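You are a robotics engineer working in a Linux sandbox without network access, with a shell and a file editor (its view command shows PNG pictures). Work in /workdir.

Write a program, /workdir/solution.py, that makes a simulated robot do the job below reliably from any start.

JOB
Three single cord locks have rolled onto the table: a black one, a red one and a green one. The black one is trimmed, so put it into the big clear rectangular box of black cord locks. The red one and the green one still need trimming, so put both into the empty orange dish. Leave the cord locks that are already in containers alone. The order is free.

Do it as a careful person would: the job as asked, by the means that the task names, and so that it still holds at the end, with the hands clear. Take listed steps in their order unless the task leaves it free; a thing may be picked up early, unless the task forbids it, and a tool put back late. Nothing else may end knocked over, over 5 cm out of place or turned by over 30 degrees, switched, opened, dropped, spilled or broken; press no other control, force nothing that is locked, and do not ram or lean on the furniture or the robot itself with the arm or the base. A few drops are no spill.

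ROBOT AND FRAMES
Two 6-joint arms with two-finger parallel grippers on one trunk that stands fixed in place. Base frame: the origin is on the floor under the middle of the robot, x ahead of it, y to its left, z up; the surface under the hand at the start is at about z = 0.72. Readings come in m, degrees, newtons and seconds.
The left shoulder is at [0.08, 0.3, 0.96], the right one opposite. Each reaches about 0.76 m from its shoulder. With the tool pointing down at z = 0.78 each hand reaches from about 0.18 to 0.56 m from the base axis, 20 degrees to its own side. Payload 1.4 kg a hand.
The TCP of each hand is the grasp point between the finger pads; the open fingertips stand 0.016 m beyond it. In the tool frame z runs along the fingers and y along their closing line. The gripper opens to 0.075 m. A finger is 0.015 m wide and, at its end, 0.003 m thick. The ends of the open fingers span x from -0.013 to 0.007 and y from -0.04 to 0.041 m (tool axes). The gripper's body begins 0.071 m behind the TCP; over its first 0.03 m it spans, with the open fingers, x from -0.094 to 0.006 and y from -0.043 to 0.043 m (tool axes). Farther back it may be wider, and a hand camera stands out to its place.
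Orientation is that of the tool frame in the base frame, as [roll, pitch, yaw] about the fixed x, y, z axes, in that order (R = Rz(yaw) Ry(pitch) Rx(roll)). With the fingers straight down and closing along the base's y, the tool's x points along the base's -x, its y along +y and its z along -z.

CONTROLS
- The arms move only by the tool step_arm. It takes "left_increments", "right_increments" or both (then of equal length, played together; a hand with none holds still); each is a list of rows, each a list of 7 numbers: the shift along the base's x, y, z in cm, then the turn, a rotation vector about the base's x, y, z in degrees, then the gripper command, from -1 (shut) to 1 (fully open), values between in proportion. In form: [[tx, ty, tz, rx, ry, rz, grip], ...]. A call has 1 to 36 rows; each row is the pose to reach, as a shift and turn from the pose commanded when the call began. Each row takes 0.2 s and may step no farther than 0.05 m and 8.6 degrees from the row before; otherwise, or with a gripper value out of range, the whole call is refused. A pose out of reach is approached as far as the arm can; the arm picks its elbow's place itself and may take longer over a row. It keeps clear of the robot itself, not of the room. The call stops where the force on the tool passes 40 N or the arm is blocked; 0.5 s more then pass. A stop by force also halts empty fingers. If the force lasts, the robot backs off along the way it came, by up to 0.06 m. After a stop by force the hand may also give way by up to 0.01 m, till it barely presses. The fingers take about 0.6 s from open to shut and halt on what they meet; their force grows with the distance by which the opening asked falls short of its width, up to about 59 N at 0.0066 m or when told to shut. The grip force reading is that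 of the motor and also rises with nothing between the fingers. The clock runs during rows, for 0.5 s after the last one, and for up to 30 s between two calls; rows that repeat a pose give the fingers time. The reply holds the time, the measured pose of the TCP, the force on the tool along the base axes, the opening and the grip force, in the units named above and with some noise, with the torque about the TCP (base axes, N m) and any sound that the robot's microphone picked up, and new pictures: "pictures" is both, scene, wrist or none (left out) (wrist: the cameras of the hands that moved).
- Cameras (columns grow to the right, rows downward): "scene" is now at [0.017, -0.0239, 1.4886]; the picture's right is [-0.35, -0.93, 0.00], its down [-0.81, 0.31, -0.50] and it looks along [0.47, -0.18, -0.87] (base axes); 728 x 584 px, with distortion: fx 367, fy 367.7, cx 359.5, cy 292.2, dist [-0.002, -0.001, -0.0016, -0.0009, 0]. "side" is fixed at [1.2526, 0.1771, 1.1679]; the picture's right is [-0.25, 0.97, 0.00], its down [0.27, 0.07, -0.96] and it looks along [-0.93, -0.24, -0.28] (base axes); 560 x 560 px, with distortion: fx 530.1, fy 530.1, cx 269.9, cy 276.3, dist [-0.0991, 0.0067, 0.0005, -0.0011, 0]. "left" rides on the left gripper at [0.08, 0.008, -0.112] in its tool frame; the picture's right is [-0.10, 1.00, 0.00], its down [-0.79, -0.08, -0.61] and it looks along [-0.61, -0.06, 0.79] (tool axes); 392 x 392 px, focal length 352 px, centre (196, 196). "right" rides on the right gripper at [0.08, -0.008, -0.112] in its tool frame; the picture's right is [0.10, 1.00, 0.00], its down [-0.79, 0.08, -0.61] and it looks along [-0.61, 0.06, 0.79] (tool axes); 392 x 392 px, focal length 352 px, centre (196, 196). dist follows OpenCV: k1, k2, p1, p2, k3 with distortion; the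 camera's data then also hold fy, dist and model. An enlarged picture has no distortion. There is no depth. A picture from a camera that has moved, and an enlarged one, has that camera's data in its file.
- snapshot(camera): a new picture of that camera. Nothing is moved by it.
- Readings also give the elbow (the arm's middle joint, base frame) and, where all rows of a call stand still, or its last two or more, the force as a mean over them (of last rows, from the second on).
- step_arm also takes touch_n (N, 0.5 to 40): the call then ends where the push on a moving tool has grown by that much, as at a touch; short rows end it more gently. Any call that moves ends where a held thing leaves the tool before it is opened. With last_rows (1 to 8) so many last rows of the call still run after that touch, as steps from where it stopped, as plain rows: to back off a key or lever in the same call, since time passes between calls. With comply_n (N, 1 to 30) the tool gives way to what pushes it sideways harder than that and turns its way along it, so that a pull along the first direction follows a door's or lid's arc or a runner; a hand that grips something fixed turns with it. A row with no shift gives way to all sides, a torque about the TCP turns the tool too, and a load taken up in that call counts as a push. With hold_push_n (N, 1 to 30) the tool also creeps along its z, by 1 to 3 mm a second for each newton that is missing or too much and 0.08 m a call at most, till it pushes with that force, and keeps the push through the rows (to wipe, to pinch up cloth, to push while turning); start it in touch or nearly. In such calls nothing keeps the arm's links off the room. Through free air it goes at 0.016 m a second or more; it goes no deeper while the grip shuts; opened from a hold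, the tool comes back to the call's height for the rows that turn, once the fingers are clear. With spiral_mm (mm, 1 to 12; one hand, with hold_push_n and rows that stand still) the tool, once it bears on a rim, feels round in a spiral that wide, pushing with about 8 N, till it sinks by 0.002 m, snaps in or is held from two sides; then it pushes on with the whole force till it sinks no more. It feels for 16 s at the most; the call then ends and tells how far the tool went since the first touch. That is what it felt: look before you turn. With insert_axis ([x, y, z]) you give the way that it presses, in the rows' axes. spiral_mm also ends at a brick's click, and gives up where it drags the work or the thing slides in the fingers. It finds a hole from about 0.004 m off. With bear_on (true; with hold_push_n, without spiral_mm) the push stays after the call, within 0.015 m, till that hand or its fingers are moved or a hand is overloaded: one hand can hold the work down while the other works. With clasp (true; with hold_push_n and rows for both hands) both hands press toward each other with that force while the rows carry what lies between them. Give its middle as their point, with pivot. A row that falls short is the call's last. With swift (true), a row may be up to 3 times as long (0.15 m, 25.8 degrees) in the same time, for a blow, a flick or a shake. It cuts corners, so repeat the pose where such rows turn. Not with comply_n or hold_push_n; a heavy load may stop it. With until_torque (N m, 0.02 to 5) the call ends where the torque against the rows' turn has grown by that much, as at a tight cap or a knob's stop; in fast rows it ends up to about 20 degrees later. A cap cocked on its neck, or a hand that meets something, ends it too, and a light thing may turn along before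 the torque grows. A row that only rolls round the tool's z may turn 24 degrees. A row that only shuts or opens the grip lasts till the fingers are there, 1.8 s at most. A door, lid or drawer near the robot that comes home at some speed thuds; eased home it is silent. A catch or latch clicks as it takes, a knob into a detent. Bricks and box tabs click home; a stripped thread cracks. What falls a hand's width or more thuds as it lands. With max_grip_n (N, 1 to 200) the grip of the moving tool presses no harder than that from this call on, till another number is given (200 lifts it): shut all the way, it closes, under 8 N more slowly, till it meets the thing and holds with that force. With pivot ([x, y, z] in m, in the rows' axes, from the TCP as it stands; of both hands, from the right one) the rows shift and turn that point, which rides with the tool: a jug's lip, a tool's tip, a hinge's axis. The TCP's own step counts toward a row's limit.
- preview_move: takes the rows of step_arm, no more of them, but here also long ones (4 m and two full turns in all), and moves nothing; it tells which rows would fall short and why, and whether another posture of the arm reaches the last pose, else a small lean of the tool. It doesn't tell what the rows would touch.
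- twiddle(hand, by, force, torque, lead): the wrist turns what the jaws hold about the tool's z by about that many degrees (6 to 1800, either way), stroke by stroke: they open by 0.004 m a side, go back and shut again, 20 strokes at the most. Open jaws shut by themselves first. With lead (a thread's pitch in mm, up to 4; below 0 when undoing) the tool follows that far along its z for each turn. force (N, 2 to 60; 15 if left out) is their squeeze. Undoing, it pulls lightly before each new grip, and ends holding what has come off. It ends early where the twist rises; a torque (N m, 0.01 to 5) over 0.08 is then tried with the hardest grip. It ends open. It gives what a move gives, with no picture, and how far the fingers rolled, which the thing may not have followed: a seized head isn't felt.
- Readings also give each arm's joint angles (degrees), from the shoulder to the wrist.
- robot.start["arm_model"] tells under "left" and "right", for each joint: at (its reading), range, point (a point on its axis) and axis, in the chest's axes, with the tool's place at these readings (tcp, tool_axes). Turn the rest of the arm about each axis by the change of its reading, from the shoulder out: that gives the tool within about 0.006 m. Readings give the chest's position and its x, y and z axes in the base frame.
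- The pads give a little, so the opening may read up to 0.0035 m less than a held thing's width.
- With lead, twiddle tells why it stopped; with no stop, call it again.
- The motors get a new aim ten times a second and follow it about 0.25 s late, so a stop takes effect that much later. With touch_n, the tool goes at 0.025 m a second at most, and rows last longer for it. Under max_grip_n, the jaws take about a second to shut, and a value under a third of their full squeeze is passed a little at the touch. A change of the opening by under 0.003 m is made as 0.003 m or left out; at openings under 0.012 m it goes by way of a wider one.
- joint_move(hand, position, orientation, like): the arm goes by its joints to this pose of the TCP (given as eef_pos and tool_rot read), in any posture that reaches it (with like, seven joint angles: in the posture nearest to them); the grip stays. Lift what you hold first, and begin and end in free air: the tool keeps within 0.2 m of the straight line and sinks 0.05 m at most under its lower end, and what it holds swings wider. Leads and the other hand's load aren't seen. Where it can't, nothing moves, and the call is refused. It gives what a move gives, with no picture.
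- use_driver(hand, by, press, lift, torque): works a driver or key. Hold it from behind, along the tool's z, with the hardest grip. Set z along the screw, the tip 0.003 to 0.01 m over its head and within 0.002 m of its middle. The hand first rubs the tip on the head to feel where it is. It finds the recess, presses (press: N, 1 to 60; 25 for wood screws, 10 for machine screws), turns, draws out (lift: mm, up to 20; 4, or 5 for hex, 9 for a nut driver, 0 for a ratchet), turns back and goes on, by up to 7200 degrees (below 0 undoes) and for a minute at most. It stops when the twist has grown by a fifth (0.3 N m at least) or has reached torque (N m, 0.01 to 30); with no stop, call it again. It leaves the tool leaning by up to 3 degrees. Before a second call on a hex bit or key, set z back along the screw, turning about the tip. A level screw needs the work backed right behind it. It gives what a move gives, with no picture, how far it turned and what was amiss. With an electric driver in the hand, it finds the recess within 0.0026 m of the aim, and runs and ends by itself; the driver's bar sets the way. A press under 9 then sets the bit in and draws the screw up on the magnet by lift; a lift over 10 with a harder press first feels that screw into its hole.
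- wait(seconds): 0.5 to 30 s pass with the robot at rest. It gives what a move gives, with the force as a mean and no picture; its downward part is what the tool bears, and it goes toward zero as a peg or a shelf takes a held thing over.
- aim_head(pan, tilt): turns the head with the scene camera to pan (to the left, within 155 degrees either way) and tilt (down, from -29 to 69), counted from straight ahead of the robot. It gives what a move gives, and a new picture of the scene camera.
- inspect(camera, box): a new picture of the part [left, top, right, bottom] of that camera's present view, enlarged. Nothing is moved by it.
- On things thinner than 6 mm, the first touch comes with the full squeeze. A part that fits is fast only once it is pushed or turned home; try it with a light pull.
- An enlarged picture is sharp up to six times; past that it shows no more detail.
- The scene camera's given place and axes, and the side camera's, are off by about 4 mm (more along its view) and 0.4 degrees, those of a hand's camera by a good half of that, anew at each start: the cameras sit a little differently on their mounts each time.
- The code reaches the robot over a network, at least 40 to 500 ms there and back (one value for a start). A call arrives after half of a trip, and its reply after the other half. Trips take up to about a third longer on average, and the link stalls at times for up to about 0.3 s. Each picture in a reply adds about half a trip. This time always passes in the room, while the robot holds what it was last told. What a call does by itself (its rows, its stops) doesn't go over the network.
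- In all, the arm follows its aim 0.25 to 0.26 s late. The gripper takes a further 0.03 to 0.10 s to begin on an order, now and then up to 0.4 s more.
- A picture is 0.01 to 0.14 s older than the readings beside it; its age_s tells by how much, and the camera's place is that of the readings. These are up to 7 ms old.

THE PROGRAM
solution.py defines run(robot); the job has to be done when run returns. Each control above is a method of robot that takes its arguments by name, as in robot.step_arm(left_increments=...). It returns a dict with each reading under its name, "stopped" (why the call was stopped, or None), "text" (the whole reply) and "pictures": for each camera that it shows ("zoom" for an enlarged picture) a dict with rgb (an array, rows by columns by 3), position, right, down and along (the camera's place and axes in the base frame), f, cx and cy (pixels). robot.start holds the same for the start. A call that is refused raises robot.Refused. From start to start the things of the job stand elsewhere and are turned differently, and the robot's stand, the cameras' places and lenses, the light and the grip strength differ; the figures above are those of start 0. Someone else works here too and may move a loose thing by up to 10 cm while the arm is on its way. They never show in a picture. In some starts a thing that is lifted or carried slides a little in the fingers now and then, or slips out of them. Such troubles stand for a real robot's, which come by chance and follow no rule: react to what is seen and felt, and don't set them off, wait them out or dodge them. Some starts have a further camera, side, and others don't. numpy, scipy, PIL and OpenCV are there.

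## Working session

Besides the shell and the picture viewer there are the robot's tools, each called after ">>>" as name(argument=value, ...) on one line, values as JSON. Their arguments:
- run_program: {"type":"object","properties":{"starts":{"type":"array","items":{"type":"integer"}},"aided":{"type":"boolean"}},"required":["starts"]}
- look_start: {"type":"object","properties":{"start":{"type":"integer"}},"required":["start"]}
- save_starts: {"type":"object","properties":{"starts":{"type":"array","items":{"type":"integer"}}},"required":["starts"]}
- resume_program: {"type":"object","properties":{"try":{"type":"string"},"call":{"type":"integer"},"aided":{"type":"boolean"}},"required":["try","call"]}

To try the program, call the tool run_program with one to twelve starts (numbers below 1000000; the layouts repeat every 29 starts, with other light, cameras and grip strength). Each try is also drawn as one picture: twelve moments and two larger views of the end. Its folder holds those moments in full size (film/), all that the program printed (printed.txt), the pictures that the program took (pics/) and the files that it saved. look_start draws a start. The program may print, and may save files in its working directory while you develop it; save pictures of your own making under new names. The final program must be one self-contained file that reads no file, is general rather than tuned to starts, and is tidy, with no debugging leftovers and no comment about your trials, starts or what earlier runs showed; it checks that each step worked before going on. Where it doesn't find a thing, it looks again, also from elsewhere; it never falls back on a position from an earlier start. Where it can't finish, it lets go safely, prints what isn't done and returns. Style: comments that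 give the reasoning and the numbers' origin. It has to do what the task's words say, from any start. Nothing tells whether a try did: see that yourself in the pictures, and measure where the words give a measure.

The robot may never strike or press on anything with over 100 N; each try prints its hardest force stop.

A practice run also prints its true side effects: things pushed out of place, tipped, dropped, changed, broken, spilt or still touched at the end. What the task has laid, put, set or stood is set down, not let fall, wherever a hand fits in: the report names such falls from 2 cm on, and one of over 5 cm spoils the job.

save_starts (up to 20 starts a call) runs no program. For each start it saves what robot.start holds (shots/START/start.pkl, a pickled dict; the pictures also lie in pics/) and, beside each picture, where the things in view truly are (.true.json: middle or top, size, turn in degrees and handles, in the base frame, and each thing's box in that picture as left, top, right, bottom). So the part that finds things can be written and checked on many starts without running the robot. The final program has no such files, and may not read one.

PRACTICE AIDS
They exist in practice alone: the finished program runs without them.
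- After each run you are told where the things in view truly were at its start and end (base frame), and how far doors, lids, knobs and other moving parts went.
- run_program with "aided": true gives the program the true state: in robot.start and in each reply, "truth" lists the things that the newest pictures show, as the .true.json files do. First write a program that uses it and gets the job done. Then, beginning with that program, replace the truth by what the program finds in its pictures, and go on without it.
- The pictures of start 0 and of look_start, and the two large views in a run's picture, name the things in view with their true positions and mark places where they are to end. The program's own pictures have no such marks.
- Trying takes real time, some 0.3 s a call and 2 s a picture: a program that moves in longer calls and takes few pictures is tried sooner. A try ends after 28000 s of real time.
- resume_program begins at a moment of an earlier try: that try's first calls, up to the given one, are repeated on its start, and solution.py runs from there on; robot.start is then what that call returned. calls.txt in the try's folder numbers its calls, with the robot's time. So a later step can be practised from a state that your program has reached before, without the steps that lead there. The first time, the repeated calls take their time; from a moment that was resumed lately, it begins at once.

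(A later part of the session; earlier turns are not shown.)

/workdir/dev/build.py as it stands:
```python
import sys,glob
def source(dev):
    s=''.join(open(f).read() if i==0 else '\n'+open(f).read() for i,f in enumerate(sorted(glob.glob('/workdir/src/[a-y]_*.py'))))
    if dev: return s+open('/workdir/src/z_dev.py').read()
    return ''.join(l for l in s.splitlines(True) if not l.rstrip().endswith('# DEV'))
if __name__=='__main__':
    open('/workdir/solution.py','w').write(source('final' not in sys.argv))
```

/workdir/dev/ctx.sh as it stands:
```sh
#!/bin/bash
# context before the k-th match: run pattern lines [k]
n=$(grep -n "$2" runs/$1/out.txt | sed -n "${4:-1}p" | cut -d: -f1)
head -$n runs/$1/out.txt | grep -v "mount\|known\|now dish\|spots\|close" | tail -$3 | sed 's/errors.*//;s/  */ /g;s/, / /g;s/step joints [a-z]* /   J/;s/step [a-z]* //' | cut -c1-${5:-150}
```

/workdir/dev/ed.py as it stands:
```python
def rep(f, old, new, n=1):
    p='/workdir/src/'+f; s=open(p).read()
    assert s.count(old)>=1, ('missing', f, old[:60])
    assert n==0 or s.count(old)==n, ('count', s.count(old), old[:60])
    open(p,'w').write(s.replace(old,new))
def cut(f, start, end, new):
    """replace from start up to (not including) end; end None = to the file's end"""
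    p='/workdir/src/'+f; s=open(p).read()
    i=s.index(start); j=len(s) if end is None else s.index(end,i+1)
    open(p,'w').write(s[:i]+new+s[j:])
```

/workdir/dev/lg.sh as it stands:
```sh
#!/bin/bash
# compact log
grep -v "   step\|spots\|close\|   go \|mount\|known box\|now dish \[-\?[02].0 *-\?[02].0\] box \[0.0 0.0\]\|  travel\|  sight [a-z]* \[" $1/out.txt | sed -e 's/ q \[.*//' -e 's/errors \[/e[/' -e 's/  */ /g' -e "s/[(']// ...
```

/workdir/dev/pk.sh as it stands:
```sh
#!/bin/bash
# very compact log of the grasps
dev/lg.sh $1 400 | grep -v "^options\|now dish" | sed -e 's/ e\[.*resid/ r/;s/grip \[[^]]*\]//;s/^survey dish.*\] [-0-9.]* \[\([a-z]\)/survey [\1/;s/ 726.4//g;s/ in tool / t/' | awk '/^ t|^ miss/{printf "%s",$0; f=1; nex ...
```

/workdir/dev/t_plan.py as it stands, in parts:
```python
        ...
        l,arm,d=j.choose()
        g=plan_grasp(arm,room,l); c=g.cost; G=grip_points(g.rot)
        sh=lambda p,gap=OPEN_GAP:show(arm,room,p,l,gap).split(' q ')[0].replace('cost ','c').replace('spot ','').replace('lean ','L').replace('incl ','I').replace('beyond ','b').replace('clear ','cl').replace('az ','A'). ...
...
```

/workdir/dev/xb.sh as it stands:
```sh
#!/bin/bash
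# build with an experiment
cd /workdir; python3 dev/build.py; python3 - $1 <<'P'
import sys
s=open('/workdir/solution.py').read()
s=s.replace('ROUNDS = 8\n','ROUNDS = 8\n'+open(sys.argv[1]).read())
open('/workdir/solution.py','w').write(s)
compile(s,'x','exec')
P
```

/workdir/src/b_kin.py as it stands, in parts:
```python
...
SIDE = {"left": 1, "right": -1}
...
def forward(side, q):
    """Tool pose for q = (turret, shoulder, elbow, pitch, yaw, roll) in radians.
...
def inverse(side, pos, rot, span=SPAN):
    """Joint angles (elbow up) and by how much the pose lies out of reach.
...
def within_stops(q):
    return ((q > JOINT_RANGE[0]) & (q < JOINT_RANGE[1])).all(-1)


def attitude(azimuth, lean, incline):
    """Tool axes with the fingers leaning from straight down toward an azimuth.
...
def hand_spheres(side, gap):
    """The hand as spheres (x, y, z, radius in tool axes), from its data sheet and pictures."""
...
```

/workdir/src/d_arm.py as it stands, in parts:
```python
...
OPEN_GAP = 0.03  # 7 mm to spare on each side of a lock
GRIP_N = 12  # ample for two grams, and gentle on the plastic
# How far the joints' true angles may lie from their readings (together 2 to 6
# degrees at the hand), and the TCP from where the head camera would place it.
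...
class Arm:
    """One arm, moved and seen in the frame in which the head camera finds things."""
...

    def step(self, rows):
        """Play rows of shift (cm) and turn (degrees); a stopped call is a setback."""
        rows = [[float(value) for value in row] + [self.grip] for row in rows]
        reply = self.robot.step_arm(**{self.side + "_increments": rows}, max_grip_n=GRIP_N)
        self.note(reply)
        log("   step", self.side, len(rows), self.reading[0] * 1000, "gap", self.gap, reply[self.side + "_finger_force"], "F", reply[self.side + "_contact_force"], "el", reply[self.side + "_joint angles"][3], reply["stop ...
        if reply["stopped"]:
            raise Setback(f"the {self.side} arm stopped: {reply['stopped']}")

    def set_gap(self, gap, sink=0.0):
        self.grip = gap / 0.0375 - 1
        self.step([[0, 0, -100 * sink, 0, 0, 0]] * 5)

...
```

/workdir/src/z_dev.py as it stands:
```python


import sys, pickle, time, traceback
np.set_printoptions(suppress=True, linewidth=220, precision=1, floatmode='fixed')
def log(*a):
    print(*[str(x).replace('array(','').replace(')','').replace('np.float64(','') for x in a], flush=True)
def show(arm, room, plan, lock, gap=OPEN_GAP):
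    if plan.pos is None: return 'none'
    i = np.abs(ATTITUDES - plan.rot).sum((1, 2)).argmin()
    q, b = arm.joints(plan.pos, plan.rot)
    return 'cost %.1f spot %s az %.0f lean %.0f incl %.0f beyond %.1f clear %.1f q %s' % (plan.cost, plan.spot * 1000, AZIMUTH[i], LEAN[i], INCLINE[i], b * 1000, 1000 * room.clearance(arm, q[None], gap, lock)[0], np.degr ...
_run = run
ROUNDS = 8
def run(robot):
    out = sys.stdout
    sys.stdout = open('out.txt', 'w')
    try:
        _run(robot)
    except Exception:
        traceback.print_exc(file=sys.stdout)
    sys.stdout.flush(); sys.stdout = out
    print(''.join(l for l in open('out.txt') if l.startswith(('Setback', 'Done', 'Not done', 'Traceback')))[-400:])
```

```bash
cd /workdir && python3 - <<'E'
import sys; sys.path.insert(0,'dev')
from ed import *
rep('d_arm.py','GRIP_N = 12  # ample for two grams, and gentle on the plastic','''GRIP_N = 12  # ample for two grams, and gentle on the plastic
CLOSING_N = 6  # under 8 N the jaws shut slowly, and do not flick the lock away''')
rep('d_arm.py','def step(self, rows):','def step(self, rows, force=GRIP_N):')
rep('d_arm.py','max_grip_n=GRIP_N','max_grip_n=force')
rep('d_arm.py','''self.step([[0, 0, -100 * sink, 0, 0, 0]] * 5)''','''self.step([[0, 0, -100 * sink, 0, 0, 0]] * 6, CLOSING_N if gap == 0 else GRIP_N)''')
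E
sed -i 's/plan_grasp(arm,room,l)/plan_grasp(arm,room,l,[])/' dev/t_plan.py; python3 dev/build.py
```

```text
(no output)
```

>>> run_program(starts=[3,4,6,7], aided=true)

```text
start 3: the program ran to its end; ended at 275 s after 198 calls; force stops 0; side effects: none; picture: runs/027_start3/film.png
truly, at the start (base frame, m): cord lock middle [0.57, 0.072, 0.726], turned 149.0 degrees; storage box middle [0.662, -0.284, 0.788], turned -97.0 degrees; cord lock middle [0.561, 0.031, 0.726], turned -4.0 degrees; plastic dish middle [0.311, -0.042, 0.739], turned -47.0 degrees; cord lock middle [0.548, -0.001, 0.726], turned 112.0 degrees; power bank plug middle [0.377, 0.306, 0.548], turned 136.0 degrees; power lead middle [0.451, 0.261, 0.547]; record key middle [0.512, 0.267, 0.561], slid to -0.0 (shut 0.0, open 0.001); power bank middle [0.424, 0.371, 0.54], turned 136.0 degrees; carrying loop middle [0.44, 0.3, 0.535]; recorder fan middle [0.54, 0.284, 0.553], turned to 0.0 degrees (shut 0.0, open 360.0); recorder plug middle [0.543, 0.24, 0.55], turned 156.0 degrees; data recorder middle [0.548, 0.283, 0.54], turned 156.0 degrees; kitchen scale middle [0.595, -0.615, 0.729], turned -90.0 degrees; kitchen scale tare button middle [0.509, -0.67, 0.739], slid to -0.0 (shut 0.0, open 0.002); camera lead middle [0.573, 0.354, 0.506]
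truly, at the end (base frame, m): cord lock middle [0.655, -0.297, 0.756], turned 15.0 degrees; storage box middle [0.662, -0.284, 0.788], turned -97.0 degrees; cord lock middle [0.332, -0.059, 0.73], turned -28.0 degrees; plastic dish middle [0.311, -0.042, 0.739], turned -47.0 degrees; cord lock middle [0.312, -0.021, 0.73], turned 139.0 degrees; kitchen scale tare button middle [0.509, -0.67, 0.739], slid to -0.0 (shut 0.0, open 0.002); kitchen scale middle [0.595, -0.615, 0.729], turned -90.0 degrees; power bank middle [0.424, 0.371, 0.54], turned 136.0 degrees; power bank plug middle [0.377, 0.306, 0.548], turned 136.0 degrees; sanding block middle [0.55, -0.765, 0.735], turned -178.0 degrees; carrying loop middle [0.44, 0.3, 0.535]; power lead middle [0.451, 0.261, 0.547]; red cord lock plunger middle [0.338, -0.062, 0.73], slid to -0.0 (shut 0.0, open 0.003); record key middle [0.512, 0.267, 0.561], slid to -0.0 (shut 0.0, open 0.001); recorder fan middle [0.54, 0.284, 0.553], turned to 0.0 degrees (shut 0.0, open 360.0)
truly, parts that move: record key slides from 0 (shut) to 1 (open) mm: -0 at the start, -0 to -0 on the way, -0 at the end; recorder fan turns from 0 (shut) to 360 (open) degrees: 0 at the start, 0 to 0 on the way, 0 at the end; kitchen scale tare button slides from 0 (shut) to 2 (open) mm: -0 at the start, -0 to -0 on the way, -0 at the end; black cord lock plunger slides from 0 (shut) to 3 (open) mm: -0 at the start, -0 to -0 on the way, -0 at the end; red cord lock plunger slides from 0 (shut) to 3 (open) mm: -0 at the start, -0 to -0 on the way, -0 at the end; green cord lock plunger slides from 0 (shut) to 3 (open) mm: -0 at the start, -0 to -0 on the way, -0 at the end
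Setback: the green lock may have been moved
Done: the black cord lock is in the box, the red and the green one are in the dish.

start 4: the program ran to its end; ended at 359 s after 196 calls; force stops 0; side effects: none; picture: runs/027_start4/film.png
truly, at the start (base frame, m): cord lock middle [0.672, 0.07, 0.726], turned -169.0 degrees; storage box middle [0.634, -0.203, 0.788], turned -28.0 degrees; cord lock middle [0.509, 0.13, 0.726], turned 29.0 degrees; plastic dish middle [0.295, -0.022, 0.739], turned -80.0 degrees; cord lock middle [0.436, 0.036, 0.726], turned -33.0 degrees; red cord lock plunger middle [0.515, 0.134, 0.726], slid to -0.0 (shut 0.0, open 0.003); power bank plug middle [0.377, 0.356, 0.548], turned 136.0 degrees; power lead middle [0.451, 0.311, 0.547]; record key middle [0.512, 0.317, 0.561], slid to -0.0 (shut 0.0, open 0.001); carrying loop middle [0.44, 0.35, 0.535]; kitchen scale middle [0.595, -0.565, 0.729], turned -90.0 degrees; recorder fan middle [0.54, 0.334, 0.553], turned to 0.0 degrees (shut 0.0, open 360.0); power bank middle [0.424, 0.421, 0.54], turned 136.0 degrees; recorder plug middle [0.543, 0.29, 0.55], turned 156.0 degrees; data recorder middle [0.548, 0.333, 0.54], turned 156.0 degrees; camera lead middle [0.573, 0.404, 0.506]
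truly, at the end (base frame, m): cord lock middle [0.642, -0.198, 0.764], turned -144.0 degrees; storage box middle [0.634, -0.203, 0.788], turned -28.0 degrees; cord lock middle [0.27, -0.017, 0.73], turned 14.0 degrees; plastic dish middle [0.295, -0.022, 0.739], turned -80.0 degrees; cord lock middle [0.312, -0.04, 0.73], turned -63.0 degrees; kitchen scale middle [0.595, -0.565, 0.729], turned -90.0 degrees; sanding block middle [0.55, -0.715, 0.735], turned -178.0 degrees; power bank plug middle [0.377, 0.356, 0.548], turned 136.0 degrees; power bank middle [0.424, 0.421, 0.54], turned 136.0 degrees; carrying loop middle [0.44, 0.35, 0.535]; power lead middle [0.451, 0.311, 0.547]; rubber stamp middle [0.525, -0.795, 0.759], turned -180.0 degrees; record key middle [0.512, 0.317, 0.561], slid to -0.0 (shut 0.0, open 0.001); recorder fan middle [0.54, 0.334, 0.553], turned to 0.0 degrees (shut 0.0, open 360.0); data recorder middle [0.548, 0.333, 0.54], turned 156.0 degrees
truly, parts that move: red cord lock plunger slides from 0 (shut) to 3 (open) mm: -0 at the start, -0 to -0 on the way, -0 at the end; record key slides from 0 (shut) to 1 (open) mm: -0 at the start, -0 to -0 on the way, -0 at the end; recorder fan turns from 0 (shut) to 360 (open) degrees: 0 at the start, 0 to 0 on the way, 0 at the end; kitchen scale tare button slides from 0 (shut) to 2 (open) mm: -0 at the start, -0 to -0 on the way, -0 at the end; green cord lock plunger slides from 0 (shut) to 3 (open) mm: -0 at the start, -0 to -0 on the way, -0 at the end; black cord lock plunger slides from 0 (shut) to 3 (open) mm: -0 at the start, -0 to -0 on the way, -0 at the end
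Done: the black cord lock is in the box, the red and the green one are in the dish.

start 6: the program ran to its end; ended at 507 s after 288 calls; force stops 0; side effects: none; picture: runs/027_start6/film.png
truly, at the start (base frame, m): cord lock middle [0.614, 0.089, 0.726], turned -122.0 degrees; storage box middle [0.614, -0.121, 0.788], turned -78.0 degrees; cord lock middle [0.581, 0.19, 0.726], turned 50.0 degrees; plastic dish middle [0.294, -0.044, 0.739], turned 8.0 degrees; cord lock middle [0.406, 0.199, 0.726], turned 9.0 degrees; green cord lock plunger middle [0.413, 0.2, 0.726], slid to -0.0 (shut 0.0, open 0.003); red cord lock plunger middle [0.586, 0.196, 0.726], slid to -0.0 (shut 0.0, open 0.003); power lead middle [0.451, 0.311, 0.547]; power bank plug middle [0.377, 0.356, 0.548], turned 136.0 degrees; record key middle [0.512, 0.317, 0.561], slid to -0.0 (shut 0.0, open 0.001); carrying loop middle [0.44, 0.35, 0.535]; recorder fan middle [0.54, 0.334, 0.553], turned to 0.0 degrees (shut 0.0, open 360.0); kitchen scale middle [0.595, -0.565, 0.729], turned -90.0 degrees; recorder plug middle [0.543, 0.29, 0.55], turned 156.0 degrees; power bank middle [0.424, 0.421, 0.54], turned 136.0 degrees; data recorder middle [0.548, 0.333, 0.54], turned 156.0 degrees
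truly, at the end (base frame, m): cord lock middle [0.628, -0.121, 0.761], turned -141.0 degrees; storage box middle [0.614, -0.121, 0.788], turned -78.0 degrees; cord lock middle [0.288, -0.072, 0.73], turned 104.0 degrees; plastic dish middle [0.294, -0.044, 0.739], turned 8.0 degrees; cord lock middle [0.275, -0.034, 0.73], turned -29.0 degrees; kitchen scale middle [0.595, -0.565, 0.729], turned -90.0 degrees; sanding block middle [0.55, -0.715, 0.735], turned -178.0 degrees; power bank plug middle [0.377, 0.356, 0.548], turned 136.0 degrees; power bank middle [0.424, 0.421, 0.54], turned 136.0 degrees; carrying loop middle [0.44, 0.35, 0.535]; power lead middle [0.451, 0.311, 0.547]; rubber stamp middle [0.525, -0.795, 0.759], turned -180.0 degrees; record key middle [0.512, 0.317, 0.561], slid to -0.0 (shut 0.0, open 0.001); recorder fan middle [0.54, 0.334, 0.553], turned to 0.0 degrees (shut 0.0, open 360.0); red cord lock plunger middle [0.287, -0.065, 0.73], slid to -0.0 (shut 0.0, open 0.003); data recorder middle [0.548, 0.333, 0.54], turned 156.0 degrees
truly, parts that move: green cord lock plunger slides from 0 (shut) to 3 (open) mm: -0 at the start, -0 to -0 on the way, -0 at the end; red cord lock plunger slides from 0 (shut) to 3 (open) mm: -0 at the start, -0 to -0 on the way, -0 at the end; record key slides from 0 (shut) to 1 (open) mm: -0 at the start, -0 to -0 on the way, -0 at the end; recorder fan turns from 0 (shut) to 360 (open) degrees: 0 at the start, 0 to 0 on the way, 0 at the end; kitchen scale tare button slides from 0 (shut) to 2 (open) mm: -0 at the start, -0 to -0 on the way, -0 at the end; power bank key slides from 0 (shut) to 1 (open) mm: -0 at the start, -0 to -0 on the way, -0 at the end; black cord lock plunger slides from 0 (shut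) to 3 (open) mm: -0 at the start, -0 to -0 on the way, -0 at the end
Setback: the left arm stopped: stopped in row 4 (left hand): the held thing left the tool; the commanded pose is now the measured one
Setback: the hand met something on its way down
Done: the black cord lock is in the box, the red and the green one are in the dish.

start 7: the program ran to its end; ended at 504 s after 337 calls; force stops 0; side effects: none; picture: runs/027_start7/film.png
truly, at the start (base frame, m): cord lock middle [0.606, 0.087, 0.726], turned -139.0 degrees; storage box middle [0.692, -0.13, 0.788], turned -14.0 degrees; cord lock middle [0.663, 0.221, 0.726], turned 123.0 degrees; plastic dish middle [0.341, 0.033, 0.739], turned 58.0 degrees; cord lock middle [0.51, 0.145, 0.726], turned 122.0 degrees; green cord lock plunger middle [0.506, 0.151, 0.726], slid to -0.0 (shut 0.0, open 0.003); red cord lock plunger middle [0.659, 0.227, 0.726], slid to -0.0 (shut 0.0, open 0.003); power lead middle [0.451, 0.311, 0.547]; power bank plug middle [0.377, 0.356, 0.548], turned 136.0 degrees; record key middle [0.512, 0.317, 0.561], slid to -0.0 (shut 0.0, open 0.001); carrying loop middle [0.44, 0.35, 0.535]; recorder fan middle [0.54, 0.334, 0.553], turned to 0.0 degrees (shut 0.0, open 360.0); kitchen scale middle [0.595, -0.565, 0.729], turned -90.0 degrees; recorder plug middle [0.543, 0.29, 0.55], turned 156.0 degrees; power bank middle [0.424, 0.421, 0.54], turned 136.0 degrees; kitchen scale tare button middle [0.509, -0.62, 0.739], slid to -0.0 (shut 0.0, open 0.002)
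truly, at the end (base frame, m): cord lock middle [0.533, 0.125, 0.726], turned -135.0 degrees; storage box middle [0.692, -0.13, 0.788], turned -14.0 degrees; cord lock middle [0.413, -0.02, 0.73], turned 78.0 degrees; plastic dish middle [0.412, 0.004, 0.739], turned 58.0 degrees; cord lock middle [0.413, 0.021, 0.73], turned 84.0 degrees; kitchen scale tare button middle [0.509, -0.62, 0.739], slid to -0.0 (shut 0.0, open 0.002); kitchen scale middle [0.595, -0.565, 0.729], turned -90.0 degrees; sanding block middle [0.55, -0.715, 0.735], turned -178.0 degrees; power bank plug middle [0.377, 0.356, 0.548], turned 136.0 degrees; power bank middle [0.424, 0.421, 0.54], turned 136.0 degrees; carrying loop middle [0.44, 0.35, 0.535]; power lead middle [0.451, 0.311, 0.547]; record key middle [0.512, 0.317, 0.561], slid to -0.0 (shut 0.0, open 0.001); rubber stamp middle [0.525, -0.795, 0.759], turned -180.0 degrees; black cord lock plunger middle [0.528, 0.119, 0.726], slid to -0.0 (shut 0.0, open 0.003); recorder fan middle [0.54, 0.334, 0.553], turned to 0.0 degrees (shut 0.0, open 360.0)
truly, parts that move: green cord lock plunger slides from 0 (shut) to 3 (open) mm: -0 at the start, -0 to -0 on the way, -0 at the end; red cord lock plunger slides from 0 (shut) to 3 (open) mm: -0 at the start, -0 to -0 on the way, -0 at the end; record key slides from 0 (shut) to 1 (open) mm: -0 at the start, -0 to -0 on the way, -0 at the end; recorder fan turns from 0 (shut) to 360 (open) degrees: 0 at the start, 0 to 0 on the way, 0 at the end; kitchen scale tare button slides from 0 (shut) to 2 (open) mm: -0 at the start, -0 to -0 on the way, -0 at the end; black cord lock plunger slides from 0 (shut) to 3 (open) mm: -0 at the start, -0 to -0 on the way, -0 at the end
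Setback: the black lock is no longer where it was
Not done: the black cord lock could not be put in place.
```

```bash
cd /workdir && sed -i 's/| cut -c1-${2:-330}/| sed -e "s,^ t.* miss, miss,;s,^ t\\[[^m]*$,," | grep -v "^$" | cut -c1-${2:-200}/' dev/pk.sh; dev/lg.sh runs/027_start7 | grep "^opt\|^ relay\|^ box\|^ grasp\|Setb\|survey\|down" | tail -32 | sed 's/^survey dish.*\] [-0-9.]* \[\([a-z]\)/survey [\1/;s/ 726.4//' | cut -c1-130; echo; dev/pk.sh runs/027_start6 | tail -28
```

```text
Setback: the black lock is no longer where it was
survey [green, [408.6, 22.0, 730.4], 88.0, red, [408.4, -18.7, 730.4], 84.0, black, [601.1, 88.6,], 220.0] 
options black [8.2, left, to_table, 19.3, left, to_box, 39.3, right, to_box]
 grasp left cost 5.2 spot [601.1 88.6] az -82 lean 44 incl 0 beyond -14.4 clear 20.6
 grasp left cost 4.7 spot [601.1 88.6] az -82 lean 44 incl 0 beyond -14.3 clear 20.6
 relay cost 1.7 spot [525.0 125.0] az -82 lean 42 incl 0 beyond -90.7 clear 30.4
 down by [-0.6 0.1 -1.8]
survey [black, [524.7, 121.0,], 228.0, green, [408.6, 22.0, 730.4], 88.0, red, [408.3, -18.8, 730.4], 84.0]
options black [2.6, left, to_table, 6.9, right, to_box, 15.1, left, to_box]
 grasp left cost 0.3 spot [524.7 121.0] az 30 lean 10 incl 0 beyond -33.1 clear 31.4
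 grasp left cost 0.1 spot [524.7 121.0] az 30 lean 10 incl 0 beyond -33.5 clear 31.4
 relay cost 1.4 spot [525.0 125.0] az 30 lean 10 incl 0 beyond -34.3 clear 34.4
 down by [-3.2 1.4 -0.4]
survey [green, [408.6, 22.0, 730.4], 88.0, red, [408.4, -18.7, 730.4], 84.0, black, [524.1, 127.6,], 228.0]
options black [2.6, left, to_table, 5.4, right, to_box, 15.1, left, to_box]
 grasp left cost 0.3 spot [524.1 127.6] az 30 lean 10 incl 0 beyond -36.2 clear 37.1
 grasp left cost 0.1 spot [524.1 127.6] az 30 lean 10 incl 0 beyond -36.3 clear 37.1
 relay cost 1.4 spot [525.0 125.0] az 30 lean 10 incl 0 beyond -33.8 clear 34.3
 down by [-0.8 0.3 -0.1]
survey [green, [408.6, 22.0, 730.4], 88.0, red, [408.2, -18.6, 730.4], 84.0, black, [524.7, 128.9,], 224.0]
options black [2.6, left, to_table, 5.8, right, to_box, 15.2, left, to_box]
 grasp left cost 0.3 spot [524.7 128.9] az 30 lean 10 incl 0 beyond -36.0 clear 37.8
 grasp left cost 0.1 spot [524.7 128.9] az 30 lean 10 incl 0 beyond -36.0 clear 37.8
 relay cost 1.3 spot [525.0 125.0] az 30 lean 10 incl 0 beyond -34.5 clear 34.4
 down by [ 1.2 -0.3 1.2]
survey [green, [408.6, 22.0, 730.4], 88.0, red, [408.4, -18.7, 730.4], 84.0, black, [527.0, 125.4,], 224.0]
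options black [2.6, left, to_table, 6.1, right, to_box, 15.3, left, to_box]
 grasp left cost 0.3 spot [527.0 125.4] az 30 lean 10 incl 0 beyond -32.6 clear 33.6
 grasp left cost 0.1 spot [527.0 125.4] az 30 lean 10 incl 0 beyond -32.4 clear 33.6
 relay cost 1.4 spot [525.0 125.0] az 30 lean 10 incl 0 beyond -33.7 clear 34.4
 down by [ 1.6 -0.1 -0.5]
survey [green, [408.6, 22.0, 730.4], 88.0, red, [408.4, -18.7, 730.4], 84.0, black, [527.7, 126.3,], 224.0]

survey [green, [277.6, -28.5, 730.4], 328.0, black, [621.2, 94.6,], 236.0, red, [591.8, 199.8,], 56.0] {red, black}
 grasp left cost 0.6 spot [591.8 199.8] az 38 lean 20 incl 0 beyond -26.8 clear 65.5
 grasp left cost 0.3 spot [591.8 199.8] az 38 lean 25 incl 0 beyond -36.5 clear 62.6
 miss [-0.9 0.1 -0.5] False
 dish cost 0.9 spot [318.0 -40.0 730.4] az 0 lean 25 incl 0 beyond -144.3 clear 19.9
 down by [-4.8 4.5 48.4]
 down by [-0.3 0.0 0.5]
Setback: the hand met something on its way down
survey [green, [277.6, -28.5, 730.4], 328.0, black, [621.2, 94.6,], 236.0, red, [594.8, 201.5,], 76.0] {red, black}
 grasp left cost 0.9 spot [594.8 201.5] az -120 lean -10 incl 0 beyond -16.4 clear 43.8
 grasp left cost 0.3 spot [594.8 201.5] az -120 lean -10 incl 0 beyond -16.3 clear 43.8
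 miss [-1.5 -2.4 0.4] False
 dish cost 1.6 spot [296.0 -62.0 730.4] az -90 lean 0 incl 0 beyond -68.4 clear 19.6
 down by [ 0.9 -1.6 2.6]
survey [green, [277.6, -28.5, 730.4], 328.0, red, [290.6, -67.8, 730.4], 104.0, black, [621.2, 94.6,], 236.0] {black}
 grasp left cost 4.0 spot [621.2 94.6] az -75 lean 44 incl 0 beyond -18.9 clear 25.1
 grasp left cost 3.5 spot [621.2 94.6] az -75 lean 44 incl 0 beyond -18.8 clear 25.1
 miss [ 0.3 -0.1 0.8] False
 relay cost 1.5 spot [425.0 100.0] az -82 lean 42 incl 0 beyond -193.7 clear 29.7
 down by [-3.5 0.4 -1.2]
survey [green, [277.6, -28.4, 730.4], 328.0, red, [290.6, -67.8, 730.4], 104.0, black, [418.7, 101.8,], 232.0] {black}
 grasp right cost 0.2 spot [418.7 101.8] az 45 lean 20 incl 0 beyond -39.5 clear 34.6
 grasp right cost 0.2 spot [418.7 101.8] az 45 lean 20 incl 0 beyond -46.6 clear 34.6
 miss [ 0.1 -0.7 2.9] False
 box cost 0.4 spot [ 634.1 -127.1 760.4] az 75 lean 10 incl -28 beyond -37.4 clear 36.7
 down by [ 1.1 -0.1 0.1]
survey [green, [277.7, -28.5, 730.4], 328.0, red, [290.6, -67.8, 730.4], 104.0] set
Done: the black cord lock is in the box, the red and the green one are in the dish.
```

```bash
cd /workdir && dev/ctx.sh 027_start6 "down by.*48.4" 12 1 150; dev/ctx.sh 027_start6 "held thing left" 8 1 150;  dev/pk.sh runs/027_start3 | grep -B3 -A1 "may have"; grep -B3 "may have" runs/027_start3/out.txt | cut -c1-100; grep -m2 survey runs/027_start3/out.txt | cut -c1-200
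```

```text
 1 [302.6 -43.2 793.4] gap 0.0144 13.3 F [0.9 0.6 2.1] el 100.7 SHORT row 1 (row 1: the arm would meet the robot's body; short by 0.006 m and 0.0 degr
    J1 [0.0 -0.76 -0.0 0.52 0.07 0.0] [0.0 0.0 -0.0 0.0 0.0 0.0] [-0.01 -0.14 0.05 0.08 0.0 -0.01] [-0.25 -0.6 -0.1 0.05 0.05 -0.05]
 1 [302.6 -43.1 793.3] gap 0.0144 12.9 F [0.2 0.8 2.1] el 100.7 SHORT row 1 (row 1: the arm would meet the robot's body; short by 0.005 m and 0.0 degr
    J1 [0.0 -0.76 -0.0 0.51 0.07 0.0] [0.0 0.0 0.0 0.0 0.0 0.0] [0.01 0.0 -0.03 0.03 -0.0 0.01] [-0.25 -0.6 -0.1 0.05 0.05 -0.05]
 1 [302.6 -43.1 793.2] gap 0.0144 13.2 F [0.2 0.7 1.4] el 100.7 SHORT row 1 (row 1: the arm would meet the robot's body; short by 0.005 m and 0.0 degr
    J1 [0.0 -0.76 -0.0 0.51 0.07 0.0] [0.0 0.0 0.0 0.0 0.0 0.0] [0.0 -0.01 -0.01 0.02 0.0 0.0] [-0.25 -0.6 -0.1 0.05 0.05 -0.05]
 1 [302.6 -42.3 791.9] gap 0.0144 13.1 F [-2.1 2.1 1.8] el 100.7 SHORT row 1 (row 1: the arm would meet the robot's body; short by 0.003 m and 0.0 deg
    J1 [0.0 -0.75 0.0 0.52 -0.0 0.0] [0.0 0.0 0.0 0.0 -0.0 0.0] [-0.03 -0.25 0.1 -0.13 0.2 0.07] [-0.25 -0.6 -0.1 0.05 0.05 -0.05]
 1 [302.6 -42.3 791.9] gap 0.0144 13.0 F [-0.4 1.8 0.9] el 100.7 SHORT row 1 (row 1: the arm would meet the robot's body; short by 0.006 m and 0.0 deg
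    J1 [0.0 -0.75 0.0 0.54 -0.02 -0.0] [0.0 0.0 0.0 0.0 -0.02 -0.0] [0.02 0.06 -0.11 0.15 -0.07 0.05] [-0.25 -0.6 -0.1 0.05 0.03 -0.05]
 1 [299.4 -37.6 792.6] gap 0.0144 13.8 F [-0.3 1.6 -2.4] el 100.5 
 down by [-4.8 4.5 48.4]
 sight red [ 0.7 0.5 -0.8]
 in tool [ 2.2 1.8 12.4] grip [ 1.1 0.0 11.8] 
 miss [-1.7 1.2 -0.9] False
 6 [578.1 188.6 742.5] gap 0.0141 6.1 F [-2.5 0.4 0.9] el 51.6 
 dish cost 1.0 spot [318.0 -40.0 730.4] az 0 lean 20 incl 0 beyond -131.9 clear 19.6 q [-56.0 45.0 -84.0 -40.0 16.0 -54.0]
 travel left height 807.8280816358999 clear 34.02111955299625
 go left by [ 0.0 0.0 68.3]
 8 [575.5 188.6 763.7] gap 0.0 0.1 F [0.5 0.6 0.1] el 51.9 stopped in row 4 (left hand: the held thing left the tool; the commanded pose is now the me
survey [green, [538.9, 0.5,], 116.0, red, [551.6, 32.2,], 352.0] {green, red}
 grasp left cost 3.4 spot [538.9 0.5] az -90 lean 30 incl 7 beyond -9.8 clear 24.4
 grasp left cost 3.0 spot [538.9 0.5] az -90 lean 30 incl 7 beyond -9.4 clear 24.4
Setback: the green lock may have been moved
survey [green, [538.9, 0.4,], 116.0, red, [551.6, 32.2,], 352.0] {green, red}
   step joints left 7 [-2.94, -11.67, 16.49, -3.41, 0.96, -2.06] [0.0, 0.0, 0.18, -0.1, 0.0, 0.0] [-
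   mount left [ 1.2  0.4 -2.2]
  sight green [ -8.9   4.8 -14.3]
Setback: the green lock may have been moved
survey dish [302.0 -40.0] box [ 648.0 -278.0] 84.0 [('black', [560.5,  72.8, 726.4], 152.0, ('green', [538.9,   0.5, 726.4], 116.0, ('red', [551.6,  32.2, 726.4], 352.0] {'green', 'red', 'black'}
survey dish [304.0 -40.0] box [ 649.0 -278.0] 84.0 [('black', [478.9,   4.1, 726.4], 196.0, ('green', [538.9,   0.5, 726.4], 116.0, ('red', [551.6,  32.2, 726.4], 352.0] {'green', 'red', 'black'}
```

```bash
cd /workdir && cat > dev/x_body.py <<'E'

def _run(robot):
    rng=np.random.default_rng(0); out=[]
    for side in SIDE:
        arm=Arm(robot,side); p0,R0=arm.reading
        n=0
        while n<60:
            az,lean=rng.uniform(-130,130),rng.uniform(-25,50); y=rng.uniform(-0.25,0.25); z=rng.choice([0.745,0.8,0.88,0.95])
            R=attitude(az,lean,0)[0]
            xs=np.arange(0.42,0.1,-0.01)[:32]
            q,b=inverse(side,np.c_[xs,0*xs+y,0*xs+z],np.repeat(R[None],len(xs),0))
            ok=within_stops(q)&(b<-0.01)
            if not ok[:16].all(): continue
            n+=1
            rv=Rotation.from_matrix(R@R0.T).as_rotvec(degrees=True)
            rows=[[*(100*(np.array([x,y,z])-p0)),*rv,1.0] for x in xs]
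            r=robot.preview_move(**{side+'_increments':[[float(v) for v in row] for row in rows]})
            out.append((side,az,lean,y,z,xs,ok,r['text']))
    pickle.dump(out,open('body.pkl','wb')); log(out[0][-1][:1500])
E
dev/xb.sh dev/x_body.py
```

```text
(no output)
```

>>> run_program(starts=[6], aided=true)

```text
start 6: the program ran to its end; ended at 53 s after 120 calls; force stops 0; side effects: none; picture: runs/028_start6/film.png
truly, at the start (base frame, m): cord lock middle [0.614, 0.089, 0.726], turned -122.0 degrees; storage box middle [0.614, -0.121, 0.788], turned -78.0 degrees; cord lock middle [0.581, 0.19, 0.726], turned 50.0 degrees; plastic dish middle [0.294, -0.044, 0.739], turned 8.0 degrees; cord lock middle [0.406, 0.199, 0.726], turned 9.0 degrees; green cord lock plunger middle [0.413, 0.2, 0.726], slid to -0.0 (shut 0.0, open 0.003); red cord lock plunger middle [0.586, 0.196, 0.726], slid to -0.0 (shut 0.0, open 0.003); power lead middle [0.451, 0.311, 0.547]; power bank plug middle [0.377, 0.356, 0.548], turned 136.0 degrees; record key middle [0.512, 0.317, 0.561], slid to -0.0 (shut 0.0, open 0.001); carrying loop middle [0.44, 0.35, 0.535]; recorder fan middle [0.54, 0.334, 0.553], turned to 0.0 degrees (shut 0.0, open 360.0); kitchen scale middle [0.595, -0.565, 0.729], turned -90.0 degrees; recorder plug middle [0.543, 0.29, 0.55], turned 156.0 degrees; power bank middle [0.424, 0.421, 0.54], turned 136.0 degrees; data recorder middle [0.548, 0.333, 0.54], turned 156.0 degrees
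truly, at the end (base frame, m): cord lock middle [0.614, 0.089, 0.726], turned -122.0 degrees; storage box middle [0.614, -0.121, 0.788], turned -78.0 degrees; cord lock middle [0.581, 0.19, 0.726], turned 50.0 degrees; plastic dish middle [0.294, -0.044, 0.739], turned 8.0 degrees; cord lock middle [0.406, 0.199, 0.726], turned 9.0 degrees; green cord lock plunger middle [0.413, 0.2, 0.726], slid to -0.0 (shut 0.0, open 0.003); red cord lock plunger middle [0.586, 0.196, 0.726], slid to -0.0 (shut 0.0, open 0.003); power lead middle [0.451, 0.311, 0.547]; power bank plug middle [0.377, 0.356, 0.548], turned 136.0 degrees; record key middle [0.512, 0.317, 0.561], slid to -0.0 (shut 0.0, open 0.001); carrying loop middle [0.44, 0.35, 0.535]; recorder fan middle [0.54, 0.334, 0.553], turned to 0.0 degrees (shut 0.0, open 360.0); kitchen scale middle [0.595, -0.565, 0.729], turned -90.0 degrees; recorder plug middle [0.543, 0.29, 0.55], turned 156.0 degrees; power bank middle [0.424, 0.421, 0.54], turned 136.0 degrees; data recorder middle [0.548, 0.333, 0.54], turned 156.0 degrees
truly, parts that move: green cord lock plunger slides from 0 (shut) to 3 (open) mm: -0 at the start, -0 to -0 on the way, -0 at the end; red cord lock plunger slides from 0 (shut) to 3 (open) mm: -0 at the start, -0 to -0 on the way, -0 at the end; record key slides from 0 (shut) to 1 (open) mm: -0 at the start, -0 to -0 on the way, -0 at the end; recorder fan turns from 0 (shut) to 360 (open) degrees: 0 at the start, 0 to 0 on the way, 0 at the end
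```

```bash
cd /workdir && cut -c1-700 runs/028*/out.txt | head -20
```

```text
   mount left None
   mount right [1.9 0.9 1.0]
left hand would fall short: row 21, 22, 23, 24, 25, 26, 27, 28, 29, 30, 31, 32 (row 21: the arm would meet the robot's body; short by 0.007 m and 0.0 degrees; no clear posture reaches the last pose from here
```

```bash
cd /workdir && cat > dev/t_body.py <<'E'
import sys,pickle,re,glob; sys.path.insert(0,'/workdir/dev')
from build import source
exec(source(True))
D=pickle.load(open(glob.glob('/workdir/runs/028*/body.pkl')[0],'rb'))
S=[]
for side,az,lean,y,z,xs,ok,t in D:
    m=re.search(r'row (\d+): ([^;]*);(?: short by ([\d.]+) m)?',t)
    R=attitude(az,lean,0)[0]
    if m and 'body' in m[2]:
        k=int(m[1])-1; x=xs[k]+(float(m[3] or 0) if k else np.nan); hit=True
    else:
        k=(int(m[1])-2) if m else len(xs)-1; x=xs[max(k,0)]; hit=False
        if k<0: continue
    if not np.isfinite(x): print('first',side,round(az),round(lean),round(y,2),z,t[:130]); continue
    q,b=inverse(side,np.array([x,y,z]),R); S.append((side,hit,q,x,y,z,az,lean))
if __name__=='__main__':
  print(len(S),sum(s[1] for s in S))
  for side,hit,q,x,y,z,az,lean in sorted(S,key=lambda s:s[4]*SIDE[s[0]])[::3]:
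    pos,rot,(e,p,w)=forward(side,q); h=hand_spheres(side,0.075); P=pos+h[:,:3]@rot.T; i=(P[:,0]-h[:,3]).argmin()
    m=np.array([1,SIDE[side],1])*1000
    print('H' if hit else '-','az%4d L%3d'%(az*SIDE[side],lean),'tcp',(pos*m).astype(int),'rear',(P[i]*m).astype(int),'w',(w*m).astype(int),'p',(p*m).astype(int),'e',(e*m).astype(int))
E
python3 dev/t_body.py | sed 's/  */ /g'
```

```text
120 82
H az -61 L 39 tcp [ 239 -195 745] rear [ 155 -191 780] w [ 205 -131 901] p [190 -87 958] e [ 131 88 1128]
H az -44 L 45 tcp [ 278 -150 799] rear [178 -41 820] w [215 -88 947] p [ 196 -41 1001] e [ 126 132 1169]
- az -46 L 27 tcp [109 -90 880] rear [ 24 12 944] w [ 83 -61 1047] p [ 81 -33 1116] e [ 66 199 1211]
H az -84 L 25 tcp [229 -68 800] rear [154 -42 844] w [226 -36 969] p [ 213 -9 1036] e [ 125 168 1191]
H az 64 L-18 tcp [212 -37 745] rear [150 0 800] w [253 48 888] p [246 57 962] e [ 165 163 1175]
H az -5 L 30 tcp [130 -15 949] rear [ -4 6 1008] w [ 84 -10 1115] p [ 83 -3 1189] e [ 64 246 1221]
H az 47 L 3 tcp [246 2 745] rear [177 -61 859] w [270 28 913] p [270 27 987] e [ 166 162 1174]
H az -36 L 18 tcp [221 13 799] rear [128 91 886] w [213 20 971] p [ 203 38 1042] e [ 112 205 1208]
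H az -27 L 43 tcp [280 30 744] rear [154 104 772] w [208 68 896] p [182 107 953] e [ 138 177 1192]
- az 16 L 48 tcp [139 35 950] rear [ -4 0 963] w [ 48 7 1092] p [ 47 -17 1162] e [ 57 227 1218]
H az-111 L-23 tcp [262 39 800] rear [157 -31 814] w [224 -59 934] p [ 233 -79 1005] e [ 146 111 1145]
- az 33 L -9 tcp [109 45 880] rear [ 48 14 1012] w [ 168 83 1037] p [ 167 84 1111] e [ 66 286 1223]
- az 0 L 6 tcp [109 60 950] rear [ 8 68 1058] w [ 133 60 1120] p [ 132 62 1194] e [ 59 302 1223]
- az-127 L-23 tcp [109 64 950] rear [-11 26 963] w [ 43 -20 1084] p [ 42 -45 1154] e [ 54 199 1211]
H az 6 L -8 tcp [176 72 800] rear [107 71 932] w [245 80 957] p [ 249 75 1031] e [ 132 213 1207]
H az -97 L 25 tcp [224 73 799] rear [145 25 888] w [229 104 969] p [ 214 121 1039] e [ 99 254 1220]
H az -79 L 47 tcp [235 85 799] rear [155 119 828] w [218 177 944] p [ 180 206 1001] e [ 86 279 1223]
- az -37 L 22 tcp [109 87 880] rear [ 13 172 956] w [ 91 102 1050] p [ 87 123 1121] e [ 51 356 1212]
H az -72 L 40 tcp [235 91 800] rear [153 112 834] w [214 162 955] p [ 181 191 1015] e [ 75 285 1223]
H az -70 L 27 tcp [233 97 799] rear [154 106 843] w [221 132 968] p [ 199 155 1035] e [ 83 275 1223]
H az 45 L -1 tcp [237 105 745] rear [171 50 866] w [271 139 910] p [271 138 984] e [ 165 219 1198]
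- az -94 L -1 tcp [109 107 880] rear [ 30 22 932] w [ 106 59 1045] p [ 106 57 1119] e [ 63 282 1223]
H az 54 L 34 tcp [267 112 745] rear [179 3 794] w [234 66 907] p [243 54 979] e [ 155 172 1184]
H az -27 L -7 tcp [191 124 799] rear [132 164 930] w [250 94 959] p [ 256 87 1032] e [ 133 220 1208]
- az 46 L 37 tcp [199 128 949] rear [ 96 29 990] w [ 154 79 1108] p [ 162 59 1179] e [ 65 287 1223]
H az 7 L -8 tcp [170 138 745] rear [100 137 876] w [237 147 903] p [242 142 977] e [ 155 217 1201]
H az -78 L 22 tcp [231 144 745] rear [154 160 791] w [227 167 915] p [209 181 985] e [ 127 246 1215]
H az-107 L 33 tcp [236 151 745] rear [154 129 840] w [253 203 908] p [246 206 982] e [ 151 254 1210]
H az 22 L 16 tcp [207 154 799] rear [ 95 117 889] w [203 152 972] p [ 197 158 1045] e [ 73 286 1223]
H az 49 L 43 tcp [257 161 745] rear [157 54 771] w [204 98 896] p [214 84 968] e [ 145 180 1191]
H az -42 L 31 tcp [274 168 744] rear [179 266 801] w [239 200 910] p [206 219 973] e [ 139 255 1214]
- az 13 L 19 tcp [109 174 950] rear [ -11 152 1033] w [ 96 170 1121] p [ 95 171 1195] e [ 27 414 1184]
H az 59 L-11 tcp [213 181 745] rear [151 218 801] w [252 248 898] p [256 247 972] e [ 167 271 1207]
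H az -76 L 19 tcp [150 184 879] rear [ 73 195 928] w [ 148 197 1051] p [ 133 213 1122] e [ -26 401 1175]
H az-123 L-12 tcp [134 191 880] rear [ 19 148 913] w [ 90 125 1032] p [ 92 113 1105] e [ 53 336 1217]
H az 6 L-13 tcp [118 206 880] rear [ 61 208 1017] w [ 200 215 1031] p [ 213 207 1103] e [ 19 324 1215]
H az-100 L 29 tcp [130 213 950] rear [ 50 176 1042] w [ 138 257 1116] p [ 127 263 1189] e [ -90 381 1142]
H az 59 L 15 tcp [226 217 800] rear [160 120 891] w [225 215 972] p [ 224 215 1046] e [ 65 297 1223]
H az 11 L 19 tcp [302 235 745] rear [179 219 827] w [286 232 916] p [265 239 986] e [ 155 271 1211]
H az 52 L 36 tcp [269 240 745] rear [178 132 788] w [231 189 904] p [228 192 978] e [ 145 245 1211]
```

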